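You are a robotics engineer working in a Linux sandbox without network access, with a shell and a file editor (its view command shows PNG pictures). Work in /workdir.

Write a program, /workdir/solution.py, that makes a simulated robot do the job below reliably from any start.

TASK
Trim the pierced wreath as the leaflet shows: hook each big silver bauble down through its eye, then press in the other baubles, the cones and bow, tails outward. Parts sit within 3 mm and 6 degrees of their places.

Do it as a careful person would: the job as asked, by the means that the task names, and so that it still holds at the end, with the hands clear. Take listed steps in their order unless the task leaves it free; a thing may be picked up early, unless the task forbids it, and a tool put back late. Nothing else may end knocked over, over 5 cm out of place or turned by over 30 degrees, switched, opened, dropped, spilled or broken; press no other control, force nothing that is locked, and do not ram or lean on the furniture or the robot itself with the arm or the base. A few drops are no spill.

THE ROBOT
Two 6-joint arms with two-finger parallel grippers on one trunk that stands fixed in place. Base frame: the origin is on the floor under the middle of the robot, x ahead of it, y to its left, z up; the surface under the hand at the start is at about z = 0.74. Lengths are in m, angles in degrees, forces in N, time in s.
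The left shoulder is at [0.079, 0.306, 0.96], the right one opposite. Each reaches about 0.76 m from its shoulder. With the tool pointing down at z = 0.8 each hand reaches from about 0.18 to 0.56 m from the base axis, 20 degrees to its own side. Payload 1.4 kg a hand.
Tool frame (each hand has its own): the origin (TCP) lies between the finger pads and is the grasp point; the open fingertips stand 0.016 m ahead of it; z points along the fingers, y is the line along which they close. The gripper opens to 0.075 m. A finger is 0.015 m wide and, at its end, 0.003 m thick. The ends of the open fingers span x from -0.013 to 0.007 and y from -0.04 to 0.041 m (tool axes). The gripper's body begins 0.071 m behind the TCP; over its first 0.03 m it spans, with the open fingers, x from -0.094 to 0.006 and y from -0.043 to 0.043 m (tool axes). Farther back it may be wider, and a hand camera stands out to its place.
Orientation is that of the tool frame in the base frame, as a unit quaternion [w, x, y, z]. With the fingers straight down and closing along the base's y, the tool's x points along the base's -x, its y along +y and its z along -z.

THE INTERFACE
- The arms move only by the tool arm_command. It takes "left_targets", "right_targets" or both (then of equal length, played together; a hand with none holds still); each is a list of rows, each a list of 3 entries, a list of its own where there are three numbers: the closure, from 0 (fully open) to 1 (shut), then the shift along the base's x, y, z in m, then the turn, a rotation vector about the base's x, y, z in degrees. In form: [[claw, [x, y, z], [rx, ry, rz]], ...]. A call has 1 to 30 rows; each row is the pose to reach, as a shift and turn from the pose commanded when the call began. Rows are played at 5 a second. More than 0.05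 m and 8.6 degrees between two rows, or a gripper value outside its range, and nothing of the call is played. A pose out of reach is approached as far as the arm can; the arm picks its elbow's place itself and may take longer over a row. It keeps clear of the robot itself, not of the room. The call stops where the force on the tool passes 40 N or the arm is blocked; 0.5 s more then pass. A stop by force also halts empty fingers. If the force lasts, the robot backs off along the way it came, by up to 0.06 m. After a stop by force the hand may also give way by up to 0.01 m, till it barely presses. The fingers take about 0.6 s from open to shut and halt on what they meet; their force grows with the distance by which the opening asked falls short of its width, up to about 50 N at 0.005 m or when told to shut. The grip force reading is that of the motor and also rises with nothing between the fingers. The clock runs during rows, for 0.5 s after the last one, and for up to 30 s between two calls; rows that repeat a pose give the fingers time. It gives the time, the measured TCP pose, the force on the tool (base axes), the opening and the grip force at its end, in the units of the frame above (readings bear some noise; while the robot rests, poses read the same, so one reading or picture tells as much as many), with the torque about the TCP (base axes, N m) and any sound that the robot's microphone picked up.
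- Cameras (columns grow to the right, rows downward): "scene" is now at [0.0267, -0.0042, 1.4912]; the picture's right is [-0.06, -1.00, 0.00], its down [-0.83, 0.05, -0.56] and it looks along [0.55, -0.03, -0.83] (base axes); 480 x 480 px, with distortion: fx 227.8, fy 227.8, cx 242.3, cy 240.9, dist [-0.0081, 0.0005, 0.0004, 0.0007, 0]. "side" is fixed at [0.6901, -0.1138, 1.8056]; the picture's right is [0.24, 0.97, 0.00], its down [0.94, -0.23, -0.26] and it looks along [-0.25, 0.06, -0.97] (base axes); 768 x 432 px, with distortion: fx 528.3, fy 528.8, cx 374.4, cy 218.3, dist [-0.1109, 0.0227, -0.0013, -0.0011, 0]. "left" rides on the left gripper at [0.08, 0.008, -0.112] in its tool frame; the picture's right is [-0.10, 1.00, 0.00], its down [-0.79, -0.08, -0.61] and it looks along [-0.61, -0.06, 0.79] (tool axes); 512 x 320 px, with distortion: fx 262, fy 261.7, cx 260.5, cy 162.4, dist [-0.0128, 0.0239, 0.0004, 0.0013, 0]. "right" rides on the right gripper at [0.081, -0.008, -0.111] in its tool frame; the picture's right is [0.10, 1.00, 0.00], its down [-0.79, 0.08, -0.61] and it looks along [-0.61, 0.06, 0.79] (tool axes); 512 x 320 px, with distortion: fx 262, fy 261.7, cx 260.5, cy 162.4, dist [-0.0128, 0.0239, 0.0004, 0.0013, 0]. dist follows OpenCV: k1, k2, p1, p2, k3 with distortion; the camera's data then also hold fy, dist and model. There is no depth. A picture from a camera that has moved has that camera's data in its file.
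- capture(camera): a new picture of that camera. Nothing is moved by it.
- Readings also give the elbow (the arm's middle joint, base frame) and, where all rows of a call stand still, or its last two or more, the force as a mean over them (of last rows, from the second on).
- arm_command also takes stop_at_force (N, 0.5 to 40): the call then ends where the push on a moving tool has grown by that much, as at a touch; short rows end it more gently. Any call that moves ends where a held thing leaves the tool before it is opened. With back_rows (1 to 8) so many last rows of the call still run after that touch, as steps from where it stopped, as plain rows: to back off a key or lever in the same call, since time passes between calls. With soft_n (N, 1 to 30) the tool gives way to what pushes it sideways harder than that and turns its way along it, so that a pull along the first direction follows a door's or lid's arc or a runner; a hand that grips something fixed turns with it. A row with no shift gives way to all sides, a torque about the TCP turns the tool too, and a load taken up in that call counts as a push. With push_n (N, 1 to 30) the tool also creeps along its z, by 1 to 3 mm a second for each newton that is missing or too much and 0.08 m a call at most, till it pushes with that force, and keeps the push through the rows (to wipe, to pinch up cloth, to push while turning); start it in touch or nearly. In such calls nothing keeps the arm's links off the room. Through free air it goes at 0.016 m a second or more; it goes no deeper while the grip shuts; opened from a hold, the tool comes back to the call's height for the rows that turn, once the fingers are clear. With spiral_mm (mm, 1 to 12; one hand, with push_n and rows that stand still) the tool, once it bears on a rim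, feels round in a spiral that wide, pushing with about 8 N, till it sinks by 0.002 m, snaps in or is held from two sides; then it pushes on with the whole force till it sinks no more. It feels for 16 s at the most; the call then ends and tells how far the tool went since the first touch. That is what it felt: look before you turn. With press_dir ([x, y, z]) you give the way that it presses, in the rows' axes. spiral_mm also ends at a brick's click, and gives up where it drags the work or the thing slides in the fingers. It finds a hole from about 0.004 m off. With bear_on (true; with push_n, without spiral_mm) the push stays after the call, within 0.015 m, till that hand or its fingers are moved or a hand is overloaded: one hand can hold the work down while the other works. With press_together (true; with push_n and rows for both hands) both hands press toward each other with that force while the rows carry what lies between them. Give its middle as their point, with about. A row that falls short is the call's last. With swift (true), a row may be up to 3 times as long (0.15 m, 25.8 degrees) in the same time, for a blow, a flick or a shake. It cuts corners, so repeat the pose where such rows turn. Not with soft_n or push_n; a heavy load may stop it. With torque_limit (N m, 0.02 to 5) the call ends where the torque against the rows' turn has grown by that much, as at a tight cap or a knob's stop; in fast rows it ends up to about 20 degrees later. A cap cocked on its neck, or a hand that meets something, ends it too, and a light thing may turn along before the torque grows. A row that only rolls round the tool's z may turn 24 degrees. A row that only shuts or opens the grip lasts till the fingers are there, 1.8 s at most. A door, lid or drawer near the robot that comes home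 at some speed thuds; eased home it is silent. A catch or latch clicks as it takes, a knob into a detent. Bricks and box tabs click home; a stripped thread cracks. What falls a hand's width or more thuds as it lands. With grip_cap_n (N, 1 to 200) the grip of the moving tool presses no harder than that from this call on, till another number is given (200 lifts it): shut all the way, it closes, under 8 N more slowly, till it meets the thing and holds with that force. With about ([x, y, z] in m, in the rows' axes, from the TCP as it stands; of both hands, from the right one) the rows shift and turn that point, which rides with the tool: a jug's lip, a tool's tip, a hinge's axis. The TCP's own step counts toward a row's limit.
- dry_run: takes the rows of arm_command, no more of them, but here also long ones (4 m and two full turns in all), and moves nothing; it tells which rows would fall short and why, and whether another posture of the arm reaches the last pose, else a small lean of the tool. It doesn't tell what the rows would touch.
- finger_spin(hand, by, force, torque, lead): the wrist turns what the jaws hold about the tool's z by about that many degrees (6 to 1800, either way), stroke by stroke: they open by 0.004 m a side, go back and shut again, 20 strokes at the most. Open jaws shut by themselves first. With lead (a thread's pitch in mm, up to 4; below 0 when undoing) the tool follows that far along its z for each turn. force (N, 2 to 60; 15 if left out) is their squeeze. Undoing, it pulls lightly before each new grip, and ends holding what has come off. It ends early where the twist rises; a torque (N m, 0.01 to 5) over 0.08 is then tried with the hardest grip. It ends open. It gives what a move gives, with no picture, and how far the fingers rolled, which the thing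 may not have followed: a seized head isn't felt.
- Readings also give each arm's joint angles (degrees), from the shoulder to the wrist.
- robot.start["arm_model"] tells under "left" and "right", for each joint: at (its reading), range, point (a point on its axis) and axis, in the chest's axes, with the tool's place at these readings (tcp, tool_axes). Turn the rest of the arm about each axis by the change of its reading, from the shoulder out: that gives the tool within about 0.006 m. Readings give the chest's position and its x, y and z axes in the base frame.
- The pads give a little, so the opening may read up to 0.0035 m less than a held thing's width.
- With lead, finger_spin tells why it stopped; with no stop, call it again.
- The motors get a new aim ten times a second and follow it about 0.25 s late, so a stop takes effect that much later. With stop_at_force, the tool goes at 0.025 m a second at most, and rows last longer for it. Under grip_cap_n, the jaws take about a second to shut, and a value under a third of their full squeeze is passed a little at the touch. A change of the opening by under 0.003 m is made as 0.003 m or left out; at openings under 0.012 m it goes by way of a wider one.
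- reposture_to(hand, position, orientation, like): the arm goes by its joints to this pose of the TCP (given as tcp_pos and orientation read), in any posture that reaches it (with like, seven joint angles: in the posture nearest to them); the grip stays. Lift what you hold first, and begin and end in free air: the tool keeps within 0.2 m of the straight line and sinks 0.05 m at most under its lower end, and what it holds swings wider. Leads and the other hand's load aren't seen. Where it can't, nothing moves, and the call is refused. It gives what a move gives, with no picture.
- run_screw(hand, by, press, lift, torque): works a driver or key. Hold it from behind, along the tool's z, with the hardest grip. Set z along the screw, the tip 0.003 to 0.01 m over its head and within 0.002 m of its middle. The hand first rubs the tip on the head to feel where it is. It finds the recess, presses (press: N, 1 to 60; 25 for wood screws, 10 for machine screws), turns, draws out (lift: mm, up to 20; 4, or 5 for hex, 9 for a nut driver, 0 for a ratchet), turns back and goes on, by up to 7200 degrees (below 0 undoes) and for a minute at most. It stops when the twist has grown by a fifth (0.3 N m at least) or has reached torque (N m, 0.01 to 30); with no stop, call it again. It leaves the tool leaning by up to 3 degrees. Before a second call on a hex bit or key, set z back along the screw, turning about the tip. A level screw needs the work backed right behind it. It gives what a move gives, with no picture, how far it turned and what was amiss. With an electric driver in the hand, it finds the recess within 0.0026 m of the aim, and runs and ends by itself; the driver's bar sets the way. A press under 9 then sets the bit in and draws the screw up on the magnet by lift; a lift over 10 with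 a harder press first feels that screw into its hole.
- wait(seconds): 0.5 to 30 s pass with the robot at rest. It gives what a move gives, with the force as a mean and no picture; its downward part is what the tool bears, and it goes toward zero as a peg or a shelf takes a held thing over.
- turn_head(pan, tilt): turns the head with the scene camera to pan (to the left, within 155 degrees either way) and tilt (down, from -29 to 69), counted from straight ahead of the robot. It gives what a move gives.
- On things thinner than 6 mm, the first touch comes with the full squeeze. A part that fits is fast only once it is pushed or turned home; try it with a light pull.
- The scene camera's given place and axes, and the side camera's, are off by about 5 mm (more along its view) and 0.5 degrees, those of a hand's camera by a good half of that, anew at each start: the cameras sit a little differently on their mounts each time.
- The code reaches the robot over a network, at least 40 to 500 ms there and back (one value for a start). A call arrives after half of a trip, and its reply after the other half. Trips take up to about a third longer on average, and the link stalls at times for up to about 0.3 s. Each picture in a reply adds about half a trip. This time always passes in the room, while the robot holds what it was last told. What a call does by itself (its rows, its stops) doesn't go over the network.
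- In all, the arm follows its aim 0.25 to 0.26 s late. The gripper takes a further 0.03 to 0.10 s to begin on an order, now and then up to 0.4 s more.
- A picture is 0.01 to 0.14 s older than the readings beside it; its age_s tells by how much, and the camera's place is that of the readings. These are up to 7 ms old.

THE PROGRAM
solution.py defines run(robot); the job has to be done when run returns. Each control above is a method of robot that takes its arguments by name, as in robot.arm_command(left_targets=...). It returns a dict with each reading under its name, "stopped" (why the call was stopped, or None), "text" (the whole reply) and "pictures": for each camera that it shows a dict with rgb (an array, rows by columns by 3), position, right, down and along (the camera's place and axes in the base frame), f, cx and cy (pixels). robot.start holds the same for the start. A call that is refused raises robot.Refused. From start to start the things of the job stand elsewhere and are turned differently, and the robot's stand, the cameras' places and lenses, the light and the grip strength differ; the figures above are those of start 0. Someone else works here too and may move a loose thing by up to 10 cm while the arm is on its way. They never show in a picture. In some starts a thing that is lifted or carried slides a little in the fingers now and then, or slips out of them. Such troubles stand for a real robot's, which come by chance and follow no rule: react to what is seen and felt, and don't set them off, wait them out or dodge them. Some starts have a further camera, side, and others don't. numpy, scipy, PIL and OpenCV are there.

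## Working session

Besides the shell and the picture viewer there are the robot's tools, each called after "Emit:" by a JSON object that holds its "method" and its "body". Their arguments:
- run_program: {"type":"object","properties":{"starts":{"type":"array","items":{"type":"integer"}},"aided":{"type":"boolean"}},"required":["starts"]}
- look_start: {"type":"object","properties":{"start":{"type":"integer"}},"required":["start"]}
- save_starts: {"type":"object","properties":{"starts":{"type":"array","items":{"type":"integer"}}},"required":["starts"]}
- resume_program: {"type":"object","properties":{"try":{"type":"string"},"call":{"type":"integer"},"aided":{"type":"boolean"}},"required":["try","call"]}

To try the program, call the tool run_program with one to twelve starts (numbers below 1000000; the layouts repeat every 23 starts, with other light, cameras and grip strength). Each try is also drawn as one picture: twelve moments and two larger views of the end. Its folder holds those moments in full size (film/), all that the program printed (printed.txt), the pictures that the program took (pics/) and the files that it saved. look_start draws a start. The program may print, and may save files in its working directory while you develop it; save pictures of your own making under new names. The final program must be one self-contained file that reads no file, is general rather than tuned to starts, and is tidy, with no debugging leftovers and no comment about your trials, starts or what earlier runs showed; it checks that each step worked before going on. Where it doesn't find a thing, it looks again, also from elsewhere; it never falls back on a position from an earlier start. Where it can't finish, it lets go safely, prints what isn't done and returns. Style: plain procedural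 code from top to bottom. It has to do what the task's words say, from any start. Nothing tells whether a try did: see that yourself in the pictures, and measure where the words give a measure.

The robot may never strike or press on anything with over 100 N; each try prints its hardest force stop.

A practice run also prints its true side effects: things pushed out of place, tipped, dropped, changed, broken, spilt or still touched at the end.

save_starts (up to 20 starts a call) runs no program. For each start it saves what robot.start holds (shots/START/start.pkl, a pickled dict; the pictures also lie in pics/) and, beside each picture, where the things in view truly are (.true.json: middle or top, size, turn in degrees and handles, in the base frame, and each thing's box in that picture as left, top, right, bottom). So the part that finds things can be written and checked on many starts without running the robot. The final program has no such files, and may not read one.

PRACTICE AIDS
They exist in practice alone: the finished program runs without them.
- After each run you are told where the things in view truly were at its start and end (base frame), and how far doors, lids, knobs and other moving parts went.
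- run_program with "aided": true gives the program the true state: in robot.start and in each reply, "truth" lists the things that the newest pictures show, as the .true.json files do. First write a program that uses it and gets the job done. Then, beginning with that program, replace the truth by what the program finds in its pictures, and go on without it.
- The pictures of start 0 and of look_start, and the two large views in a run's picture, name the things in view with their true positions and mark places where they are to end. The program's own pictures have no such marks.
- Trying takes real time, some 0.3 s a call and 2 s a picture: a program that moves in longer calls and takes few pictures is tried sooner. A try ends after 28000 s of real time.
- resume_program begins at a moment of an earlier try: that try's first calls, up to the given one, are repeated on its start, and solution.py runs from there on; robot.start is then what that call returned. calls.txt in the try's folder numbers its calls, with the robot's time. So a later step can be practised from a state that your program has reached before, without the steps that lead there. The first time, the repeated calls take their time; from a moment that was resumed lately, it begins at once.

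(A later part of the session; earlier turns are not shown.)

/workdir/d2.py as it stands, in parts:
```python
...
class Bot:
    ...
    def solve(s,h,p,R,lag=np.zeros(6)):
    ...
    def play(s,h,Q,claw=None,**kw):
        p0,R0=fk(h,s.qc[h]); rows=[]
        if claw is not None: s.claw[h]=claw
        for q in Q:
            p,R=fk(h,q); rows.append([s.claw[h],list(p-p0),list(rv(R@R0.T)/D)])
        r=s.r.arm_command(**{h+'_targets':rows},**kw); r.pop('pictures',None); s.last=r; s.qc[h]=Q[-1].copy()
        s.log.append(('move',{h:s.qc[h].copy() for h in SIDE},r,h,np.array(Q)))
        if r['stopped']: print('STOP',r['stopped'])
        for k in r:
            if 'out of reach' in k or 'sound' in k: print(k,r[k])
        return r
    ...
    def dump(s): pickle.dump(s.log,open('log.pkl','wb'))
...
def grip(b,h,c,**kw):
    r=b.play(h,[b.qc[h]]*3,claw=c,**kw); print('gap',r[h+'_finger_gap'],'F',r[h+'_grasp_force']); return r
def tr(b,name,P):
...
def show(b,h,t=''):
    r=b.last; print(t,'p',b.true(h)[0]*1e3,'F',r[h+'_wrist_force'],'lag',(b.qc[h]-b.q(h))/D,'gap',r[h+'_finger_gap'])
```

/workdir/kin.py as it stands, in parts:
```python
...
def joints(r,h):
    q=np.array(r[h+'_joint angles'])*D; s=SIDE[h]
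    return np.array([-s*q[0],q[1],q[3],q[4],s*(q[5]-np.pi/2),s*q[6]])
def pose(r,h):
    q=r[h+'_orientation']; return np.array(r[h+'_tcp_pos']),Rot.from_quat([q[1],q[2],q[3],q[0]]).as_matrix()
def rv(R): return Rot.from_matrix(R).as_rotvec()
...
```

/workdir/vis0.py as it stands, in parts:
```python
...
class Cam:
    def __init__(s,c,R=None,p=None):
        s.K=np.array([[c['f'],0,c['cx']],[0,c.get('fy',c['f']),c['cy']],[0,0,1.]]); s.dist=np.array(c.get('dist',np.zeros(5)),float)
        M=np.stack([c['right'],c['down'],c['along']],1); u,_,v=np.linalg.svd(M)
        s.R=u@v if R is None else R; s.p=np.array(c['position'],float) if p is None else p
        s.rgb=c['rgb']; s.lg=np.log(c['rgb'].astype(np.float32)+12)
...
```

View /workdir/runs/011_start17/film.png

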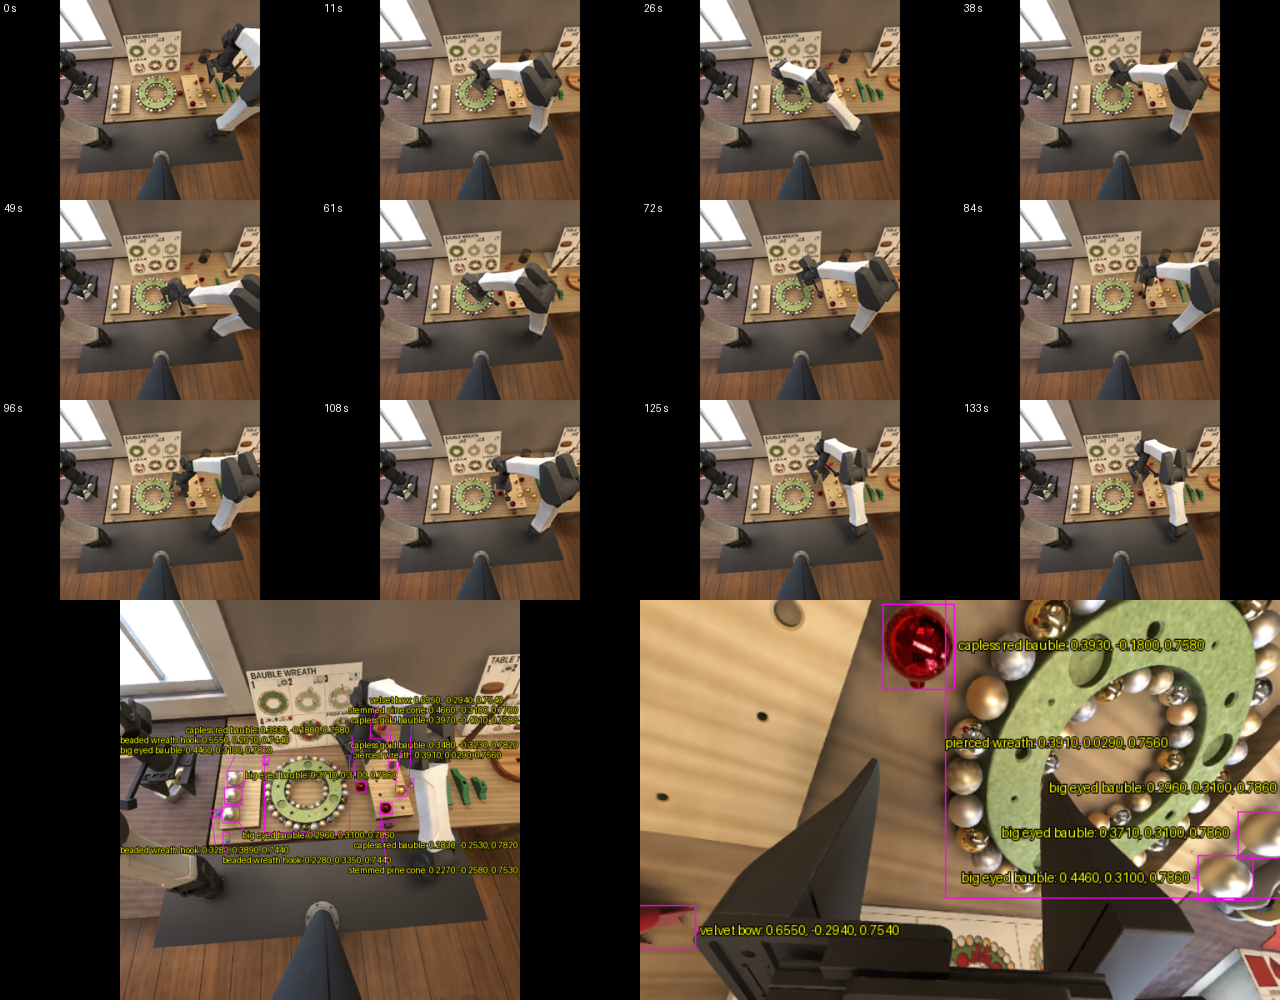

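```bash
mkdir -p /workdir/src; cd /workdir/src; cat > a_base.py <<'EOF'
"""Trim the pierced wreath as the leaflet shows.

The arms are first calibrated against the wreath's own hole pattern. Every part is then found
by fitting its shape to the edges in the hand cameras' pictures, carried to its place (set down
and taken anew on the way where one grip cannot do it), pressed home and checked.
Lengths are in metres, angles in radians and poses are 4x4 matrices in the base frame.
"""
import itertools
from types import SimpleNamespace as Record

import cv2
import numpy as np
from scipy.spatial.transform import Rotation

MM, DEG = 0.001, np.pi / 180
UP = np.array([0.0, 0.0, 1.0])
TABLE = 0.74
random = np.random.default_rng(0)
world = Record(robot=None, arms={}, wreath=None, boxes={}, clutter=np.zeros((0, 4)), parts=[], heard="")


class Trouble(Exception):
    """A step did not work out and has to be planned anew."""


# ---------------------------------------------------------------- poses

def pose(position=(0, 0, 0), rotation=np.eye(3)):
    position, rotation = np.asarray(position, float), np.asarray(rotation, float)
    T = np.zeros(np.broadcast_shapes(position.shape[:-1], rotation.shape[:-2]) + (4, 4))
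    T[..., :3, :3], T[..., :3, 3], T[..., 3, 3] = rotation, position, 1
    return T


def turn(axis, angle):
    """A turn about the x, y or z axis (0, 1, 2)."""
    i, j = (axis + 1) % 3, (axis + 2) % 3
    T = np.zeros(np.shape(angle) + (4, 4)) + np.eye(4)
    T[..., i, i] = T[..., j, j] = np.cos(angle)
    T[..., j, i], T[..., i, j] = np.sin(angle), -np.sin(angle)
    return T


def rotation(vector):
    vector = np.array(vector, float)
    return Rotation.from_rotvec(vector.reshape(-1, 3)).as_matrix().reshape(vector.shape + (3,))


def inverse(T):
    R = np.swapaxes(T[..., :3, :3], -1, -2)
    return pose(-(R @ T[..., :3, 3:])[..., 0], R)


def nudged(T, step):
    """T shifted by step[:3] and turned about its own origin by step[3:], in the outer axes."""
    step = np.asarray(step, float)
    return pose(T[..., :3, 3] + step[..., :3], rotation(step[..., 3:]) @ T[..., :3, :3])


def difference(A, B):
    """The step that nudges B to A."""
    R = A[..., :3, :3] @ np.swapaxes(B[..., :3, :3], -1, -2)
    spin = Rotation.from_matrix(R.reshape(-1, 3, 3)).as_rotvec().reshape(R.shape[:-1])
    return np.concatenate([A[..., :3, 3] - B[..., :3, 3], spin], -1)


def shifted(T, shift):
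    return pose(shift) @ T


def carry(T, points):
    return points @ np.swapaxes(T[..., :3, :3], -1, -2) + T[..., None, :3, 3]


def norm(v):
    return np.sqrt((v * v).sum(-1))


def unit(v):
    return v / (norm(v)[..., None] + 1e-12)


def heading(v):
    return np.arctan2(v[..., 1], v[..., 0])


def polar(radius, angle, z=0.0):
    return np.stack(np.broadcast_arrays(radius * np.cos(angle), radius * np.sin(angle), z), -1)


# ---------------------------------------------------------------- the arms' geometry

LINKS = pose([[0, 0, 0], [0.02, 0, 0], [0, 0, 0.264], [0.245, 0, 0.06], [0, 0, -0.074], [0, 0, 0]])
AXES = (2, 1, 1, 1, 0, 2)
ZEROS = np.array([0, 0, -90, -90, 0, 0]) * DEG
FLANGE = turn(1, np.pi) @ pose([0.044, 0, 0.1663])
LIMITS = np.array([[-130, -80, 46, -87, -87, -117], [130, 115, 172, 87, 87, 117]]) * DEG
MASSES = np.array([0, 1.47, 0.98, 0.47, 0.4, 0.75])
MASS_CENTRES = np.array([[0, 0, 0], [0, 0, 0.13], [0.125, 0, 0.05], [0, 0, -0.055], [0, 0, 0], [-0.02, 0, -0.07]])
STIFFNESS = np.array([80, 80, 80, 10, 10, 10.0])
MOUNTS = {"left": pose([0.0801, 0.0077, -0.111], rotation(np.array([-28.5, -31.47, 91.7]) * DEG)),
          "right": pose([0.0801, -0.0077, -0.1114], rotation(np.array([-30.6, -27.75, 81.1]) * DEG))}
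OPENING = 0.075

# What the readings miss: joint zeros, sag under load, backlash, the arm's foot, the camera's mount.
ERROR_MEAN = np.r_[np.zeros(6), np.full(3, 0.3 * DEG), -0.2 * DEG, np.full(5, -0.07 * DEG), np.zeros(4), -0.7 * DEG,
                   np.zeros(7)]
ERROR_SPREAD = np.r_[np.array([1, 1, 1, 2.5, 2.5, 2.5]) * DEG, np.full(3, 0.2 * DEG), np.full(6, 0.07 * DEG),
                     np.array([8, 4, 3]) * MM, np.array([0.4, 0.5, 0.01]) * DEG, np.full(3, 2 * MM),
                     np.full(3, 0.3 * DEG)]


def chain(arm, q):
    """The frames of the six links."""
    T, frames = pose(arm.shoulder), []
    for j in range(6):
        T = T @ LINKS[j] @ turn(AXES[j], q[..., j] + ZEROS[j])
        frames.append(T)
    return np.stack(frames, -3)


def forward(arm, q):
    return chain(arm, q)[..., 5, :, :] @ FLANGE


def backward(arm, T):
    """The joint angles of a tool pose, NaN where it is out of reach."""
    T = T @ inverse(FLANGE)
    wrist = T[..., :3, 3] - arm.shoulder
    swing = heading(wrist)
    M = turn(2, -swing) @ T
    pitch = np.arctan2(M[..., 0, 2], M[..., 2, 2])
    out = norm(wrist[..., :2]) - 0.02 + 0.074 * np.sin(pitch)
    up = wrist[..., 2] + 0.074 * np.cos(pitch)
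    upper, fore = 0.264, np.hypot(0.245, 0.06)
    cosine = (out ** 2 + up ** 2 - upper ** 2 - fore ** 2) / (2 * upper * fore)
    bend = np.arccos(np.where(np.abs(cosine) < 1, cosine, np.nan))
    shoulder = np.arctan2(out, up) - np.arctan2(fore * np.sin(bend), upper + fore * cosine)
    elbow = bend + np.arctan2(0.06, 0.245)
    return np.stack([swing, shoulder, elbow, pitch + np.pi - shoulder - elbow,
                     np.arcsin(np.clip(-M[..., 1, 2], -1, 1)), np.arctan2(M[..., 1, 0], M[..., 1, 1])], -1)


def joint_axes(frames):
    return np.stack([frames[..., j, :3, AXES[j]] for j in range(6)], -2)


def jacobian(arm, q, point):
    frames = chain(arm, q)
    axes = joint_axes(frames)
    columns = np.concatenate([np.cross(axes, point[..., None, :] - frames[..., :3, 3]), axes], -1)
    return np.swapaxes(columns, -1, -2)


def weight_torque(arm, q):
    frames = chain(arm, q)
    centres = carry(frames, MASS_CENTRES[:, None])[..., 0, :]
    moment = np.cumsum((MASSES[:, None] * centres)[..., ::-1, :], -2)[..., ::-1, :]
    moment = moment - np.cumsum(MASSES[::-1])[::-1, None] * frames[..., :3, 3]
    return (np.cross(moment, -9.81 * UP) * joint_axes(frames)).sum(-1)


def joint_error(arm, q, lean, errors):
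    sag = np.zeros(np.broadcast_shapes(q.shape, errors.shape[:-1] + (6,)))
    sag[..., 1:4] = errors[..., 6:9] * weight_torque(arm, q)[..., 1:4] / [6, 5, 1]
    return errors[..., :6] + sag + errors[..., 9:15] * lean


def foot_error(arm, errors):
    return nudged(pose(arm.shoulder), errors[..., 15:21]) @ pose(-arm.shoulder)


def true_tool(arm, q, lean=0.0, errors=None):
    """Where the tool truly is at the joint readings q; lean is the side on which the backlash lies."""
    errors = arm.errors if errors is None else errors
    return foot_error(arm, errors) @ forward(arm, q + joint_error(arm, q, lean, errors))


def mount(arm, errors=None):
    return nudged(MOUNTS[arm.name], (arm.errors if errors is None else errors)[..., 21:])


def joints_for(arm, T, lean=0.0):
    """The joint readings at which the tool truly is at T."""
    q = backward(arm, inverse(foot_error(arm, arm.errors)) @ T)
    return q - joint_error(arm, q, lean, arm.errors)


def joint_room(q):
    """The least distance to a joint's limit; negative where q cannot be reached."""
    return np.nan_to_num(np.minimum(q - LIMITS[0], LIMITS[1] - q).min(-1), nan=-1.0)


# ---------------------------------------------------------------- keeping clear of things

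FINGER_Z = np.array([-60, -51, -48, -42, -31, -20, -10, -2, 4, 9, 13, 16]) * MM
FINGER_FRONT = np.array([-96, -96, -80, -65, -50, -40, -30, -22.5, -17, -12.5, -9.5, -7]) * MM
FINGER_THICKNESS = np.array([23, 23, 21, 19, 14.5, 10.5, 7, 5.3, 4.3, 3.6, 3, 2.6]) * MM
FINGER_BACK = 7.5 * MM
FINGER_POINTS = np.array([[x, y, z, max(0, -z) / 15]
                          for z, front, thickness in zip(FINGER_Z, FINGER_FRONT, FINGER_THICKNESS)
                          for x in np.linspace(front, FINGER_BACK, 4 if z > 0 else 6) for y in (0, thickness)])
BODY_POINTS = np.array([[x, y, -70, 15] for x in np.linspace(-87, -3, 6) for y in np.linspace(-33, 33, 5)]
                       + [[-44, 0, z, 36] for z in (-110, -140, -170)] + [[x, 0, -125, 12] for x in (5, 25, 45, 65)]
                       + [[86, y, -120, 20] for y in (-8, 8)]) * MM
LINK_POINTS = [(2, [0, 0, 0], 0.055), (2, [0.07, 0, 0.055], 0.05), (2, [0.16, 0, 0.06], 0.045),
               (3, [0, 0, 0], 0.05), (3, [0.035, 0, -0.074], 0.04), (3, [0.065, 0, -0.074], 0.04)]
TRUNK = (pose([0.05, 0, 0.835]), np.array([0.127, 0.44, 0.03]))
MAST = (pose([-0.03, 0, 1.2]), np.array([0.09, 0.09, 0.4]))
WREATH_TOP = 0.772


def hand_spheres(gap):
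    """The gripper at an opening as spheres (x, y, z, radius) in the tool frame."""
    finger = FINGER_POINTS + [0, gap / 2, 0, 0]
    return np.vstack([finger, finger * [1, -1, 1, 1], BODY_POINTS])


def placed(T, spheres):
    centres = carry(T, spheres[:, :3])
    return np.concatenate([centres, np.broadcast_to(spheres[:, 3:], centres.shape[:-1] + (1,))], -1)


def arm_spheres(arm, q, gap, load=None):
    frames, tool = chain(arm, q), true_tool(arm, q)
    links = [placed(frames[..., j, :, :], np.array([[*centre, radius]])) for j, centre, radius in LINK_POINTS]
    held = [] if load is None else [placed(tool, load)]
    return np.concatenate(links + [placed(tool, hand_spheres(gap))] + held, -2)


def part_spheres(but=None):
    spheres = [placed(part.pose, part.shape.spheres) for part in world.parts if part is not but and not part.holder]
    return np.vstack(spheres + [world.clutter])


def distance_to_spheres(points, spheres):
    low, high = points.min(0) - 0.03, points.max(0) + 0.03
    spheres = spheres[((spheres[:, :3] + spheres[:, 3:] > low) & (spheres[:, :3] - spheres[:, 3:] < high)).all(1)]
    if not len(spheres):
        return np.ones(len(points))
    squares = (points ** 2).sum(1)[:, None] + (spheres[:, :3] ** 2).sum(1) - 2 * points @ spheres[:, :3].T
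    return (np.sqrt(np.abs(squares)) - spheres[:, 3]).min(1)


def distance_to_box(points, box):
    outside = np.abs((points - box[0][:3, 3]) @ box[0][:3, :3]) - box[1]
    return norm(np.maximum(outside, 0)) + np.minimum(outside.max(-1), 0)


def distance_to_wreath(points):
    radius = norm(points[..., :2] - world.wreath[:2, 3])
    side, above = np.abs(radius - 0.1135) - 0.04, points[..., 2] - WREATH_TOP + 0.014
    return np.hypot(np.maximum(side, 0), np.maximum(above, 0)) - 0.014


def clearance(spheres, but=None, arm=None):
    """How far each set of spheres keeps from the room, the parts (but one) and the other arm."""
    points, radii = spheres[..., :3].reshape(-1, 3), spheres[..., 3].ravel()
    distance = points[:, 2] - TABLE
    for box in (TRUNK, MAST, *world.boxes.values()):
        distance = np.minimum(distance, distance_to_box(points, box))
    low = points[:, 2] - radii < TABLE + 0.13
    if low.any() and world.wreath is not None:
        things = np.minimum(distance_to_wreath(points[low]), distance_to_spheres(points[low], part_spheres(but)))
        distance[low] = np.minimum(distance[low], things)
    for other in world.arms.values():
        if arm is not None and other is not arm:
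            body = arm_spheres(other, other.q, other.gap, load_spheres(other))
            body = body[(body[:, 3] > 0.005) | (np.arange(len(body)) % 7 == 0)] + [0, 0, 0, 0.025]
            distance = np.minimum(distance, distance_to_spheres(points, body))
    return (distance - radii).reshape(spheres.shape[:-1]).min(-1)


def load_spheres(arm):
    held = [placed(part.in_hand, part.shape.spheres) for part in world.parts if part.holder is arm]
    return held[0] if held else None


def room_at(arm, q):
    return clearance(arm_spheres(arm, q, arm.gap, load_spheres(arm)), arm=arm)


# ---------------------------------------------------------------- moving

def take_readings(reply):
    """Joint angles from the joint and tool readings together, which is finer than either."""
    for arm in world.arms.values():
        side = np.sign(arm.shoulder[1])
        read = np.array(reply[arm.name + "_joint angles"]) * DEG
        q = np.array([-side * read[0], read[1], read[3], read[4], side * (read[5] - np.pi / 2), side * read[6]])
        w, x, y, z = reply[arm.name + "_orientation"]
        tool = pose(reply[arm.name + "_tcp_pos"], Rotation.from_quat([x, y, z, w]).as_matrix())
        weights = np.repeat([1 / (0.1 * MM), 1 / (0.05 * DEG)], 3)
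        A = np.vstack([jacobian(arm, q, tool[:3, 3]) * weights[:, None], np.eye(6) / (0.04 * DEG)])
        misfit = np.r_[difference(tool, forward(arm, q)) * weights, np.zeros(6)]
        arm.q = q + np.linalg.lstsq(A, misfit, rcond=None)[0]
        arm.gap, arm.grip_force = reply[arm.name + "_finger_gap"], reply[arm.name + "_grasp_force"]
        arm.force = np.array(reply[arm.name + "_wrist_force"])
    world.heard += " " + str(reply.get("heard", ""))


def friction_lag(arm, q, way):
    """How far the aim has to lead each joint for it to slide in the given way (+1 or -1)."""
    load = np.abs(weight_torque(arm, q))
    band = ([0.2, 0.55, 0.35, 0.45, 0.6, 0.6] + load * [0, 0.1, 0.1, 0.25, 0.2, 0]) * DEG
    return arm.lag_bias + way * band * arm.lag_scale


def backlash(arm):
    return np.clip((arm.aim - arm.q - arm.lag_bias) / (friction_lag(arm, arm.q, 1) - arm.lag_bias), -1, 1)


def tool_of(arm):
    return true_tool(arm, arm.q, backlash(arm))


def play(arm, aims, **options):
    """Send joint aims as rows; the arm's aim is taken up anew where the call is cut short."""
    aims = np.array(aims)
    for first in range(0, len(aims), 30):
        steps = difference(forward(arm, aims[first:first + 30]), forward(arm, arm.aim))
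        rows = [[arm.claw, step[:3].tolist(), (step[3:] / DEG).tolist()] for step in steps]
        reply = world.robot.arm_command(**{arm.name + "_targets": rows}, **options)
        take_readings(reply)
        arm.aim = aims[first:first + 30][-1]
        short = [key for key in reply if "out of reach" in key]
        if reply["stopped"] or short:
            arm.aim = arm.q.copy()
            raise Trouble(f"the {arm.name} arm stopped: {reply['stopped'] or reply[short[0]]}")


def ramp(arm, start, end, pace=1.0):
    """Evenly spaced joint angles from start to end, each within a row's reach of the one before."""
    steps = np.diff(forward(arm, np.linspace(start, end, 9)), axis=0)
    length = max(norm(steps[:, :3, 3]).max() / 0.04, norm(steps[:, :3, :3].reshape(-1, 9)).max() / (10 * DEG))
    return list(np.linspace(start, end, int(8 * length / pace) + 2)[1:])


def follow(arm, waypoints, pace=1.0, rest=2):
    """Pass through joint waypoints, leading each joint by its friction."""
    aims, q, start = [arm.aim], arm.q, arm.q
    for goal in waypoints:
        moving = np.abs(goal - q) > 0.03 * DEG
        way = np.where(moving, np.sign(goal - q), arm.way)
        steady = (way == arm.way) & (np.abs(goal - start) < 3 * DEG)
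        aim = np.where(steady, aims[-1] + (goal - q) * moving, goal + friction_lag(arm, goal, way))
        aims += ramp(arm, aims[-1], aim, pace)
        arm.way, slid, q = way, np.abs(goal - q) > 2 * DEG, goal
    play(arm, aims[1:] + aims[-1:] * rest)
    miss = np.clip(arm.aim - arm.q - friction_lag(arm, arm.q, arm.way), -0.5 * DEG, 0.5 * DEG) * slid
    arm.lag_bias = arm.lag_bias + 0.15 * miss
    arm.lag_scale = np.clip(arm.lag_scale + 0.15 * miss * arm.way / DEG, 0.5, 1.8)


def route(arm, goal):
    """Waypoints on which the arm and what it holds keep clear of everything."""
    def length(a, b):
        return norm((b - a) * [1.5, 1.5, 1, 0.6, 0.6, 0.4])

    def free(i, j):
        if (i, j) not in checked:
            path = np.linspace(nodes[i], nodes[j], int(length(nodes[i], nodes[j]) / (2.5 * DEG)) + 3)
            wanted = np.minimum(np.minimum(ends[0] + length(arm.q, path) * 0.03, ends[1] + length(goal, path) * 0.03),
                                0.025)
            checked[i, j] = (room_at(arm, path) > wanted - 0.002).all()
        return checked[i, j]

    nodes, checked = [arm.q, goal], {}
    ends = np.minimum(room_at(arm, np.array(nodes)), 0.015)
    if free(0, 1):
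        return [goal]
    for q in (arm.q, goal, (arm.q + goal) / 2):
        tool = true_tool(arm, q)
        nodes += [joints_for(arm, shifted(tool, rise * way)) for rise in (0.05, 0.11) for way in (UP, -tool[:3, 2])]
        nodes += [q - [0, lift * DEG, 0, 0, 0, 0] for lift in (12, 30)]
        nodes.append(np.r_[q[0], arm.park[1:4], 0, q[5]])
    usable = [i for i in range(2, len(nodes)) if joint_room(nodes[i]) > 0]
    paths = [(0, *via, 1) for count in (1, 2) for via in itertools.permutations(usable, count)]
    paths.sort(key=lambda path: sum(length(nodes[i], nodes[j]) + 0.05 for i, j in zip(path, path[1:])))
    for path in paths:
        if all(free(i, j) for i, j in zip(path, path[1:])):
            return [nodes[i] for i in path[1:]]
    raise Trouble(f"no free way for the {arm.name} arm")


def travel(arm, goal):
    follow(arm, route(arm, goal))


def set_fingers(arm, gap, **options):
    arm.claw = float(np.clip(1 - gap / OPENING, 0, 1))
    play(arm, [arm.aim] * 4, **options)


def park(arm):
    if np.abs(arm.q - arm.park).max() > 5 * DEG:
        travel(arm, arm.park)


def start_arms():
    for name, side in (("left", 1), ("right", -1)):
        world.arms[name] = Record(name=name, shoulder=np.array([0.06, 0.3 * side, 0.96]), errors=ERROR_MEAN.copy(),
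                                  park=np.array([55 * side, -12, 100, 75, 0, 0]) * DEG, claw=0.0, way=np.zeros(6),
                                  lag_bias=np.zeros(6), lag_scale=np.ones(6))
    take_readings(world.robot.start)
    for arm in world.arms.values():
        arm.aim = arm.q.copy()
EOF
cat > b_wreath.py <<'EOF'


# ---------------------------------------------------------------- pictures

def project(view, points, T=None):
    """Pixels of points as seen by the view's camera, or by that camera at the pose T."""
    local = carry(inverse(view.pose if T is None else T), points)
    depth = np.maximum(local[..., 2], 0.005)
    x, y = np.clip(local[..., 0] / depth, -2, 2), np.clip(local[..., 1] / depth, -2, 2)
    k1, k2, p1, p2 = view.dist[:4]
    r2 = x * x + y * y
    radial = 1 + r2 * (k1 + r2 * k2)
    bent = np.stack([x * radial + 2 * p1 * x * y + p2 * (r2 + 2 * x * x),
                     y * radial + 2 * p2 * x * y + p1 * (r2 + 2 * y * y)], -1)
    return bent * view.focal + view.centre


def rays(view, pixels):
    K = np.array([[view.focal[0], 0, view.centre[0]], [0, view.focal[1], view.centre[1]], [0, 0, 1]])
    flat = cv2.undistortPoints(np.array(pixels, float).reshape(-1, 1, 2), K, view.dist)[:, 0]
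    return unit(np.c_[flat, np.ones(len(flat))] @ view.pose[:3, :3].T)


def sample(image, pixels):
    grid = pixels.astype(np.float32).reshape(len(pixels), -1, 2)
    values = cv2.remap(image, grid, None, cv2.INTER_LINEAR, borderMode=cv2.BORDER_REPLICATE)
    return values.reshape(pixels.shape[:-1] + image.shape[2:])


def gripper_pieces(gap):
    """The gripper as convex sets of corners in the tool frame."""
    finger = FINGER_POINTS[:, :3] + [0, gap / 2, 0]
    halves = [finger[finger[:, 2] > -0.032], finger[finger[:, 2] < -0.03]]
    slide = np.array(list(itertools.product((-0.098, 0.012), (-0.045, 0.045), (-0.085, -0.055))))
    return halves + [half * [1, -1, 1] for half in halves] + [slide]


def blot(view, pieces, grow):
    mask = np.zeros(view.rgb.shape[:2], np.uint8)
    for corners in pieces:
        cv2.fillConvexPoly(mask, cv2.convexHull(np.round(project(view, corners)).astype(np.int32)), 1)
    return cv2.dilate(mask, np.ones((2 * grow + 1, 2 * grow + 1), np.uint8))


def make_view(picture, arm=None):
    view = Record(rgb=picture["rgb"].astype(np.float32) + 12, dist=np.array(picture.get("dist", np.zeros(5)), float),
                  focal=np.array([picture["f"], picture.get("fy", picture["f"])]),
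                  centre=np.array([picture["cx"], picture["cy"]]), arm=arm)
    view.free = np.pad(np.ones(np.array(view.rgb.shape[:2]) - 6, np.float32), 3)
    if arm is None:
        axes = np.stack([picture["right"], picture["down"], picture["along"]], 1)
        view.pose = pose(picture["position"], Rotation.from_matrix(axes).as_matrix())
    else:
        view.q, view.lean, view.tool = arm.q, backlash(arm), tool_of(arm)
        view.pose = view.tool @ mount(arm)
        view.free *= 1 - blot(view, [carry(view.tool, piece) for piece in gripper_pieces(arm.gap)], 5)
        arm.view = view
    return view


def look(arm=None):
    """A new picture from an arm's camera, or from the head."""
    name = arm.name if arm else "scene"
    return make_view(world.robot.capture(camera=name)["pictures"][name], arm)


def in_sight(eye, points, spheres):
    """Whether no sphere stands between the eye and each point."""
    if not len(spheres):
        return np.ones(points.shape[:-1], bool)
    sight, offsets = points - eye, spheres[:, :3] - eye
    along = unit(sight) @ offsets.T
    aside = (offsets ** 2).sum(1) - along ** 2
    return ~((aside < spheres[:, 3] ** 2) & (along > 0) & (along < norm(sight)[..., None])).any(-1)


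def seen(view, points, T=None):
    return sample(view.free, project(view, points, T)[:, None])[:, 0] > 0.99


def table_map(view, T, low, high, cell):
    """The picture laid flat on the xy-plane of the frame T, and where it shows that plane."""
    x, y = np.meshgrid(np.arange(low[0], high[0], cell), np.arange(low[1], high[1], cell), indexing="ij")
    pixels = project(view, carry(T, np.stack([x, y, 0 * x], -1)))
    return sample(view.rgb, pixels), sample(view.free, pixels) > 0.99


def standpoints(arm, target, near, far, slant=60 * DEG, count=4000):
    """Joint angles and camera poses from which the target shows above the fingers."""
    lean = np.arccos(random.uniform(np.cos(slant), 1, count))
    sight = turn(2, random.uniform(-np.pi, np.pi, count)) @ turn(1, np.pi - lean)
    squint = turn(0, -random.uniform(13, 23, count) * DEG) @ turn(1, random.uniform(-22, 22, count) * DEG)
    cameras = sight @ turn(2, random.uniform(-np.pi, np.pi, count)) @ squint
    cameras[:, :3, 3] = target - sight[:, :3, 2] * random.uniform(near, far, count)[:, None]
    q = joints_for(arm, cameras @ inverse(mount(arm)))
    reached = joint_room(q) > 4 * DEG
    return q[reached], cameras[reached]


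def look_from_best(arm, q, merit, room=0.02):
    """Go to the best of the given joint angles that is safe, and take a picture."""
    merit = merit - 0.15 * norm((q - arm.q) * [1.5, 1.5, 1, 0.6, 0.6, 0.4])
    for batch in np.array_split(np.argsort(-merit), len(q) // 12 + 1):
        for i in batch[room_at(arm, q[batch]) > room] if len(batch) else ():
            try:
                travel(arm, q[i])
                return look(arm)
            except Trouble as trouble:
                print(trouble)
    raise Trouble(f"the {arm.name} arm has no place to look from")


# ---------------------------------------------------------------- the wreath

# The leaflet's plan: each place's kind and its angle on the circle of holes, the bow at the bottom.
PLACES = [("silver", -28.48), ("silver", -151.51), ("silver", 82.46), ("hook", -9.3), ("hook", -170.84),
          ("hook", 101.79), ("red", 54.95), ("red", -56), ("red", -124), ("gold", 12.43), ("gold", 167.5),
          ("gold", 123.54), ("cone", 33.58), ("cone", 145.46), ("bow", -90)]
HOLE_CIRCLE, OUTER_RIM, INNER_RIM, RIM_ROUNDING, CHAMFER = 0.112, 0.1369, 0.0869, 0.0026, 0.0017
BORES = {"silver": 0.0178, "red": 0.0056, "gold": 0.0056, "cone": 0.0022, "bow": 0.0022, "hook": 0.0015}


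def greenness(rgb):
    return np.log(rgb) @ np.array([-0.75, 1, -0.25], np.float32)


def wreath_outline(eye):
    """Points on the edges of the wreath's top, their tangents, weights and bores, for an eye in its frame."""
    edges = []
    for radius, side, count in ((OUTER_RIM, 1, 180), (INNER_RIM, -1, 120)):
        out = polar(1, np.arange(count) * 2 * np.pi / count)
        core = out * (radius - side * RIM_ROUNDING) - UP * RIM_ROUNDING
        slope = np.arctan2(-side * ((eye - core) * out).sum(1), (eye - core)[:, 2])
        angle = np.where(slope > 0, np.pi / 2 - slope, 0.9)[:, None]
        edges.append((core + RIM_ROUNDING * (out * side * np.sin(angle) + UP * np.cos(angle)),
                      side * np.cross(UP, out), np.where(slope > 0.15, 1, 0.3), np.full(count, radius)))
    for kind, angle in PLACES:
        count, chamfer = {"silver": 32, "red": 16, "gold": 16}.get(kind, 8), CHAMFER * (kind != "silver")
        out = polar(1, np.arange(count) * 2 * np.pi / count)
        throat = polar(HOLE_CIRCLE, angle * DEG, -chamfer) + out * BORES[kind]
        covered = ((eye - throat) * out).sum(1) > (eye - throat)[:, 2]
        edges.append((throat + covered[:, None] * chamfer * (out + UP), np.cross(out, UP),
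                      np.full(count, 1 if count > 8 else 0.7), np.full(count, BORES[kind])))
    return [np.concatenate(column) for column in zip(*edges)]


def edge_profiles(view, pixels, normals, reach):
    """Colours just inside and outside of each pixel, as it slides by half pixels along its normal."""
    slide = np.arange(-reach - 2, reach + 2.01, 0.5)
    line = pixels[:, None] + normals[:, None] * slide[:, None]
    across = normals[:, None, ::-1] * [-0.7, 0.7]
    profile = (sample(view.rgb, line - across) + sample(view.rgb, line) + sample(view.rgb, line + across)) / 3
    smooth = (profile[:, :-3] + profile[:, 1:-2] + profile[:, 2:-1] + profile[:, 3:]) / 4
    return slide[4:-4], smooth[:, :-5], smooth[:, 5:], profile[:, 4:-4]


def strongest(slide, strength, merit):
    """Where along each profile the best peak of strength lies, how strong it is and its merit."""
    peak = np.zeros(strength.shape, bool)
    peak[:, 1:-1] = (strength[:, 1:-1] >= strength[:, 2:]) & (strength[:, 1:-1] >= strength[:, :-2])
    i, j = np.arange(len(peak)), np.clip((merit * peak).argmax(1), 1, len(slide) - 2)
    before, at, after = strength[i, j - 1], strength[i, j], strength[i, j + 1]
    between = np.clip((before - after) / np.minimum(before - 2 * at + after, -1e-6), -1, 1)
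    return slide[j] + 0.25 * between, at, (merit * peak)[i, j]


SMALL_STEPS = np.vstack([np.zeros(6), np.eye(6) * 1e-5])


def fit_wreath(view, camera, reaches, spread):
    """Refine the camera's pose in the wreath's frame; gives it, its information and the share of edges met."""
    prior, stiffness = camera, np.diag(np.repeat(spread, 3) ** -2.0)
    covers = placed(inverse(world.wreath), part_spheres()) + [0, 0, 0, 0.003]
    for held in world.parts:
        if held.holder:
            T = camera @ inverse(view.pose) @ tool_of(held.holder) @ held.in_hand
            covers = np.vstack([covers, placed(T, held.shape.spheres) + [0, 0, 0, 0.004]])
    for reach in reaches:
        points, tangents, weights, bores = wreath_outline(camera[:3, 3])
        use = seen(view, points, camera) & in_sight(camera[:3, 3], points, covers) & ((bores > 0.003) | (reach < 4))
        if use.sum() < 40:
            return camera, None, 0.0
        points, tangents, weights, bores = points[use], tangents[use], weights[use], bores[use]
        pixels = project(view, points, camera)
        normals = unit(project(view, points + tangents * 1e-4, camera) - pixels)[:, ::-1] * [-1, 1]
        slide, inside, outside, _ = edge_profiles(view, pixels, normals, reach)
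        step = (inside - outside) / inside.mean((1, 2), keepdims=True)
        strength = np.where(bores[:, None] > 0.05, norm(step) / 1.7, step.mean(2))
        merit = np.minimum(strength, 0.3 + 0.1 * strength) * (greenness(inside) > 0.06)
        offset, strength, merit = strongest(slide, strength, merit * np.exp(-0.5 * (slide / reach) ** 2))
        found, trust = pixels + normals * offset[:, None], weights * np.minimum(strength / 0.2, 1) * (merit > 0.05)
        for _ in range(3):
            misses = ((project(view, points, nudged(camera, SMALL_STEPS)) - found) * normals).sum(-1)
            miss, J = misses[0], (misses[1:] - misses[0]).T / 1e-5
            weighted = J.T * trust / (1 + (4 * miss / reach) ** 2) / 0.5
            information = weighted @ J
            camera = nudged(camera, -np.linalg.solve(information + stiffness,
                                                     weighted @ miss + stiffness @ difference(camera, prior)))
    met = (merit > 0.05) & (np.abs(miss) < 0.8)
    shares = [np.average(met[group], weights=weights[group]) if group.sum() > 7 else 0.0
              for group in (bores > 0.05, bores < 0.05)]
    return camera, information, min(shares)


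def centre_on_green(view, camera, span):
    """Shift the camera in the wreath's frame till the green ring lies where it should."""
    cell, size = 0.003, 0.15
    colours, shown = table_map(view, view.pose @ inverse(camera), [-size - span] * 2, [size + span] * 2, cell)
    green, light = (greenness(colours) > 0.08) & shown, np.log(colours).mean(2)
    if green.sum() < 50:
        return camera
    green &= light > np.median(light[green]) - 0.35
    radius = np.hypot(*np.meshgrid(*[np.arange(-size, size, cell)] * 2))
    ring = np.where((radius > INNER_RIM) & (radius < OUTER_RIM), 1, -0.5 * ((radius > 0.07) & (radius < size)))
    match = cv2.matchTemplate(np.where(green, 1, -0.5 * shown).astype(np.float32), ring.astype(np.float32),
                              cv2.TM_CCORR)
    return shifted(camera, np.r_[span - cell * np.array(np.unravel_index(match.argmax(), match.shape)), 0])


def spins_of_holes(view, camera, span):
    """The camera turned about the wreath's axis so that dark spots lie on its holes, likeliest first."""
    angles = np.arange(0, 360, 0.5)
    pixels = project(view, polar(np.arange(0.095, 0.128, MM), angles[:, None] * DEG), camera)
    colours = sample(view.rgb, pixels)
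    light = np.log(colours).mean(2)
    shown = ((sample(view.free, pixels) > 0.99) & (greenness(colours) > 0.03)).mean(1) > 0.6
    dark = np.clip(np.percentile(light, 75, axis=1) - light[:, 12:21].mean(1), 0, 0.5) * shown
    pattern = np.zeros(len(angles))
    for kind, angle in PLACES:
        away = (angles - angle + 180) % 360 - 180
        bump = np.exp(-0.5 * (away / 1.6) ** 2) - 0.4 * np.exp(-0.5 * (away / 4) ** 2)
        pattern += {"silver": 0, "hook": 0.1, "cone": 0.4, "bow": 0.4}.get(kind, 1) * bump
    shifts = np.arange(-2 * span, 2 * span + 1)
    match = np.array([dark @ np.roll(pattern, shift) for shift in shifts])
    peaks = [i for i in np.argsort(-match) if match[i] == match[max(i - 6, 0):i + 7].max()]
    return [turn(2, -shifts[i] * 0.5 * DEG) @ camera for i in peaks[:4]]


def search_wreath(view, span):
    """The camera's pose in the wreath's frame where the wreath may lie up to span off and turned any way."""
    spread = (0.02, 3 * DEG)
    camera = centre_on_green(view, inverse(world.wreath) @ view.pose, span)
    camera = fit_wreath(view, camera, (14, 9, 6), spread)[0]
    return max((fit_wreath(view, spun, (6, 4, 3, 2, 2), spread) for spun in spins_of_holes(view, camera, 180)),
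               key=lambda fit: fit[2])


def levelled(T, height):
    return pose([*T[:2, 3], height]) @ turn(2, heading(T[:3, 0]))


def glance_at_wreath():
    """Find the wreath roughly in the head camera's picture."""
    if world.wreath is None:
        world.wreath = pose([0.45, 0, WREATH_TOP])
    for pan, tilt in ((0, 60), (15, 52), (-15, 66)):
        take_readings(world.robot.turn_head(pan=pan, tilt=tilt))
        view = look()
        camera = centre_on_green(view, inverse(world.wreath) @ view.pose, 0.3)
        T = levelled(view.pose @ inverse(camera), WREATH_TOP)
        colours, _ = table_map(view, T, (-0.15, -0.15), (0.15, 0.15), 0.005)
        if (greenness(colours) > 0.08).mean() > 0.22:
            world.wreath = T
            return view
    raise Trouble("the wreath is not to be seen")


# ---------------------------------------------------------------- calibration

WREATH_SPREAD = np.array([0.05, 0.05, 0.0003, 0.0005, 0.0005, 0.2])
READING_NOISE = np.repeat([0.35 * MM, 0.06 * DEG], 3)


def predicted_cameras(arm, q, lean, unknowns, wreath):
    """Camera poses in the wreath's frame for sets of unknowns: the arm's errors and a nudge of the wreath."""
    errors = unknowns[..., None, :-6]
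    return inverse(nudged(wreath, unknowns[..., None, -6:])) @ true_tool(arm, q, lean, errors) @ mount(arm, errors)


def solve_errors(sightings, wreath):
    """Fit both arms' errors and the wreath's pose to the sightings; gives each arm's covariance."""
    arms, size = list(world.arms.values()), len(ERROR_MEAN)
    mean, spread = np.r_[ERROR_MEAN, ERROR_MEAN, np.zeros(6)], np.r_[ERROR_SPREAD, ERROR_SPREAD, WREATH_SPREAD]
    x = np.r_[arms[0].errors, arms[1].errors, difference(world.wreath, wreath)]
    columns = {arm.name: np.r_[k * size:(k + 1) * size, 2 * size:2 * size + 6] for k, arm in enumerate(arms)}
    for rounds in range(6):
        normal, gradient = np.diag(spread ** -2), (x - mean) / spread ** 2
        for arm in arms:
            own, c = [s for s in sightings if s.arm is arm], columns[arm.name]
            if not own:
                continue
            q, lean, cameras, weights = (np.array([getattr(s, key) for s in own])
                                         for key in ("q", "lean", "camera", "weight"))
            trials = x[c] + np.vstack([np.zeros(len(c)), np.eye(len(c)) * 1e-6])
            misses = difference(predicted_cameras(arm, q, lean, trials, wreath), cameras)
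            J = np.moveaxis(misses[1:] - misses[0], 0, -1) / 1e-6
            if rounds > 1:
                weights = weights / (1 + np.einsum("ni,nij,nj->n", misses[0], weights, misses[0]) / 15)[:, None, None]
            normal[np.ix_(c, c)] += np.einsum("nia,nib->ab", J, weights @ J)
            gradient[c] += np.einsum("nia,nij,nj->a", J, weights, misses[0])
        x = x - np.linalg.solve(normal, gradient)
    for arm in arms:
        arm.errors = x[columns[arm.name][:size]]
    world.wreath = nudged(wreath, x[-6:])
    return {name: np.linalg.inv(normal)[np.ix_(c, c)] for name, c in columns.items()}


def sight_wreath(arm, covariance, rough):
    """Look at the wreath from where it tells most about the arm's errors."""
    targets = carry(world.wreath, polar(0.03 if rough else 0.08, random.uniform(0, 2 * np.pi, 3000)))
    near, far, slant = (0.33, 0.42, 40) if rough else (0.2, 0.32, 55)
    q, cameras = standpoints(arm, targets, near, far, slant * DEG, len(targets))
    q, cameras = q[:150], cameras[:150]
    trials = np.r_[arm.errors, np.zeros(6)] + np.vstack([np.zeros(len(covariance)), np.eye(len(covariance)) * 1e-6])
    predicted = predicted_cameras(arm, q, 0.0, trials, world.wreath)
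    J = np.moveaxis(difference(predicted[1:], predicted[0]), 0, -1) / 1e-6 / (2 * READING_NOISE[:, None])
    gain = np.linalg.slogdet(np.eye(6) + J @ covariance @ np.swapaxes(J, 1, 2))[1]
    ring = carry(world.wreath, polar(HOLE_CIRCLE, np.arange(0, 360, 10) * DEG))
    shown = np.array([seen(arm.view, ring, camera).mean() for camera in cameras])
    return look_from_best(arm, q, gain * np.minimum(shown / 0.6, 1) ** 2, 0.06 if rough else 0.035)


def calibrate():
    """Learn each arm's errors from pictures of the wreath; gives those pictures."""
    sightings, views = [], []
    for arm in world.arms.values():
        for attempt in range(4):
            glance_at_wreath()
            before, first = world.wreath, len(sightings)
            covariance = solve_errors(sightings, before)[arm.name]
            for _ in range(24):
                count = len(sightings) - first
                if count == 12:
                    break
                view = sight_wreath(arm, covariance, count < 3)
                camera, information, share = search_wreath(view, 0.06)
                if share > 0.5:
                    noise = 2 * np.linalg.inv(information + np.eye(6)) + np.diag(READING_NOISE ** 2)
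                    sightings.append(Record(arm=arm, q=view.q, lean=view.lean, camera=camera, view=view,
                                            weight=np.linalg.inv(noise)))
                    if len(sightings) == 1:
                        before = world.wreath = before @ turn(2, heading((inverse(before) @ view.pose
                                                                         @ inverse(camera))[:3, 0]))
                    covariance = solve_errors(sightings, before)[arm.name]
            park(arm)
            break
    return sightings
EOF
```

```text
(no output)
```

```bash
cd /workdir/src; python3 - <<'EOF'
s=open('b_wreath.py').read()
a=s.index('def sight_wreath')
s=s[:a]+'''def sensitivity(arm, q):
    """The camera poses expected at the joint angles q, and how they change with the unknowns."""
    unknowns = np.r_[arm.errors, np.zeros(6)]
    trials = unknowns + np.vstack([np.zeros(len(unknowns)), np.eye(len(unknowns)) * 1e-6])
    cameras = predicted_cameras(arm, q, 0.0, trials, world.wreath)
    return cameras[0], np.moveaxis(difference(cameras[1:], cameras[0]), 0, -1) / 1e-6


def sight_wreath(arm, covariance, rough):
    """Look at the wreath from where it tells most about the arm's errors; None if it is not made out."""
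    targets = carry(world.wreath, polar(0.03 if rough else 0.08, random.uniform(0, 2 * np.pi, 4000)))
    near, far, slant = (0.3, 0.4, 40) if rough else (0.2, 0.32, 55)
    q, cameras = (column[:200] for column in standpoints(arm, targets, near, far, slant * DEG))
    J = sensitivity(arm, q)[1] / (2 * READING_NOISE[:, None])
    gain = np.linalg.slogdet(np.eye(6) + J @ covariance @ np.swapaxes(J, 1, 2))[1]
    ring = carry(world.wreath, polar(HOLE_CIRCLE, np.arange(0, 360, 10) * DEG))
    shown = np.array([seen(arm.view, ring, camera).mean() for camera in cameras])
    view = look_from_best(arm, q, gain * np.minimum(shown / (0.8 if rough else 0.55), 1) ** 3, 0.06 if rough else 0.035)
    view.camera, information, share = search_wreath(view, 0.06)
    if share < 0.5:
        return None
    view.weight = np.linalg.inv(2 * np.linalg.inv(information + np.eye(6)) + np.diag(READING_NOISE ** 2))
    return view


def surprise(view, covariance):
    expected, J = sensitivity(view.arm, view.q[None])
    miss = difference(view.camera, expected[0])
    return miss @ np.linalg.solve(J[0] @ covariance @ J[0].T + np.linalg.inv(view.weight), miss)


def calibrate():
    """Learn the arms' errors from pictures of the wreath, which has to lie still meanwhile."""
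    left, right = world.arms.values()
    left.errors, right.errors = ERROR_MEAN.copy(), ERROR_MEAN.copy()
    glance_at_wreath()
    views, guess = [], world.wreath
    covariances = solve_errors(views, guess)
    for arm, total in ((left, 11), (right, 23), (left, 24)):
        park(other_arm(arm))
        misses = 0
        while len(views) < total:
            view = sight_wreath(arm, covariances[arm.name], sum(v.arm is arm for v in views) < 3)
            if view and not views:
                guess = world.wreath = levelled(view.pose @ inverse(view.camera), WREATH_TOP)
            if view and surprise(view, covariances[arm.name]) < 80:
                views, misses = views + [view], 0
                covariances = solve_errors(views, guess)
            elif (misses := misses + 1) == 3:
                raise Trouble("the wreath is not where it was")
    park(left)
'''
s=s.replace('''def standpoints(arm, target, near, far, slant=60 * DEG, count=4000):
    """Joint angles and camera poses from which the target shows above the fingers."""
''','''def standpoints(arm, target, near, far, slant=60 * DEG):
    """Joint angles and camera poses from which the target shows above the fingers."""
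    count = 4000
''')
s=s.replace("def solve_errors(sightings, wreath):","def solve_errors(views, wreath):").replace("to the sightings; gives","to views of the wreath; gives").replace("[s for s in sightings if s.arm is arm]","[view for view in views if view.arm is arm]").replace("getattr(s, key) for s in own","getattr(view, key) for view in own")
open('b_wreath.py','w').write(s)
s=open('a_base.py').read()
s=s.replace("def park(arm):",'''def other_arm(arm):
    return world.arms["left" if arm.name == "right" else "right"]


def park(arm):''')
s=s.replace("""        arm.aim = arm.q.copy()
""","""        arm.aim = arm.q.copy()
""")
s=s.rstrip('\n')+"\n        make_view(world.robot.start[\"pictures\"][arm.name], arm)\n"
open('a_base.py','w').write(s)
EOF
cat > /workdir/build.py <<'EOF'
import glob
def source(): return ''.join(open(f).read() for f in sorted(glob.glob('/workdir/src/[a-z]_*.py')))
if __name__=='__main__':
    open('/workdir/core.py','w').write(source())
EOF
cat > /workdir/rec.py <<'EOF'
# development wrapper: records every call and reply
import pickle,time,cv2,numpy as np
class Rec:
    def __init__(s,robot): s.robot=robot; s.start=robot.start; s.Refused=robot.Refused; s.log=[]; s.truth=robot.start.get('truth'); s.n=0
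    def __getattr__(s,name):
        f=getattr(s.robot,name)
        def g(**kw):
            r=f(**kw); s.n+=1
            if r.get('truth'): s.truth=r['truth']
            s.last=r
            return r
        return g
def packview(v):
    d={k:x for k,x in vars(v).items() if k not in('rgb','free','arm') and isinstance(x,(np.ndarray,float,int,str))}
    d['rgb']=cv2.imencode('.png',(v.rgb-12).astype(np.uint8))[1]; d['free']=cv2.imencode('.png',v.free.astype(np.uint8))[1]; d['arm']=v.arm.name if v.arm else None
    return d
def unpackview(d,C):
    v=C.Record(**d); v.rgb=cv2.imdecode(d['rgb'],1).astype(np.float32)+12; v.free=cv2.imdecode(d['free'],0).astype(np.float32); v.arm=C.world.arms.get(d['arm']); return v
EOF
cd /workdir; python3 build.py; cat > solution.py <<'EOF'
import sys,time,pickle; sys.path.insert(0,'/workdir')
import core as C, rec
from core import *
np.set_printoptions(precision=2,suppress=True,linewidth=200)
def run(robot):
    world.robot=rec.Rec(robot); t0=time.time(); V=[]
    sw=C.search_wreath; su=C.surprise
    def s2(view,span):
        r=sw(view,span); V.append(view); print(view.arm.name,'share %.2f'%r[2],end=' '); return r
    def su2(view,c):
        r=su(view,c); print('sur %.0f'%r); return r
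    C.search_wreath=s2; C.surprise=su2
    start_arms()
    for a in world.arms.values(): park(a)
    for k in range(3):
        try: calibrate(); break
        except Trouble as t:
            print(t)
            for a in world.arms.values(): park(a)
    pickle.dump([rec.packview(v) for v in V],open('views.pkl','wb'))
    print('W',world.wreath[:3,3]*1e3,heading(world.wreath[:3,0])/DEG,time.time()-t0,time.process_time())
    for a in world.arms.values(): print((a.errors-ERROR_MEAN)/ERROR_SPREAD,a.lag_bias/DEG,a.lag_scale)
EOF
```

```text
(no output)
```

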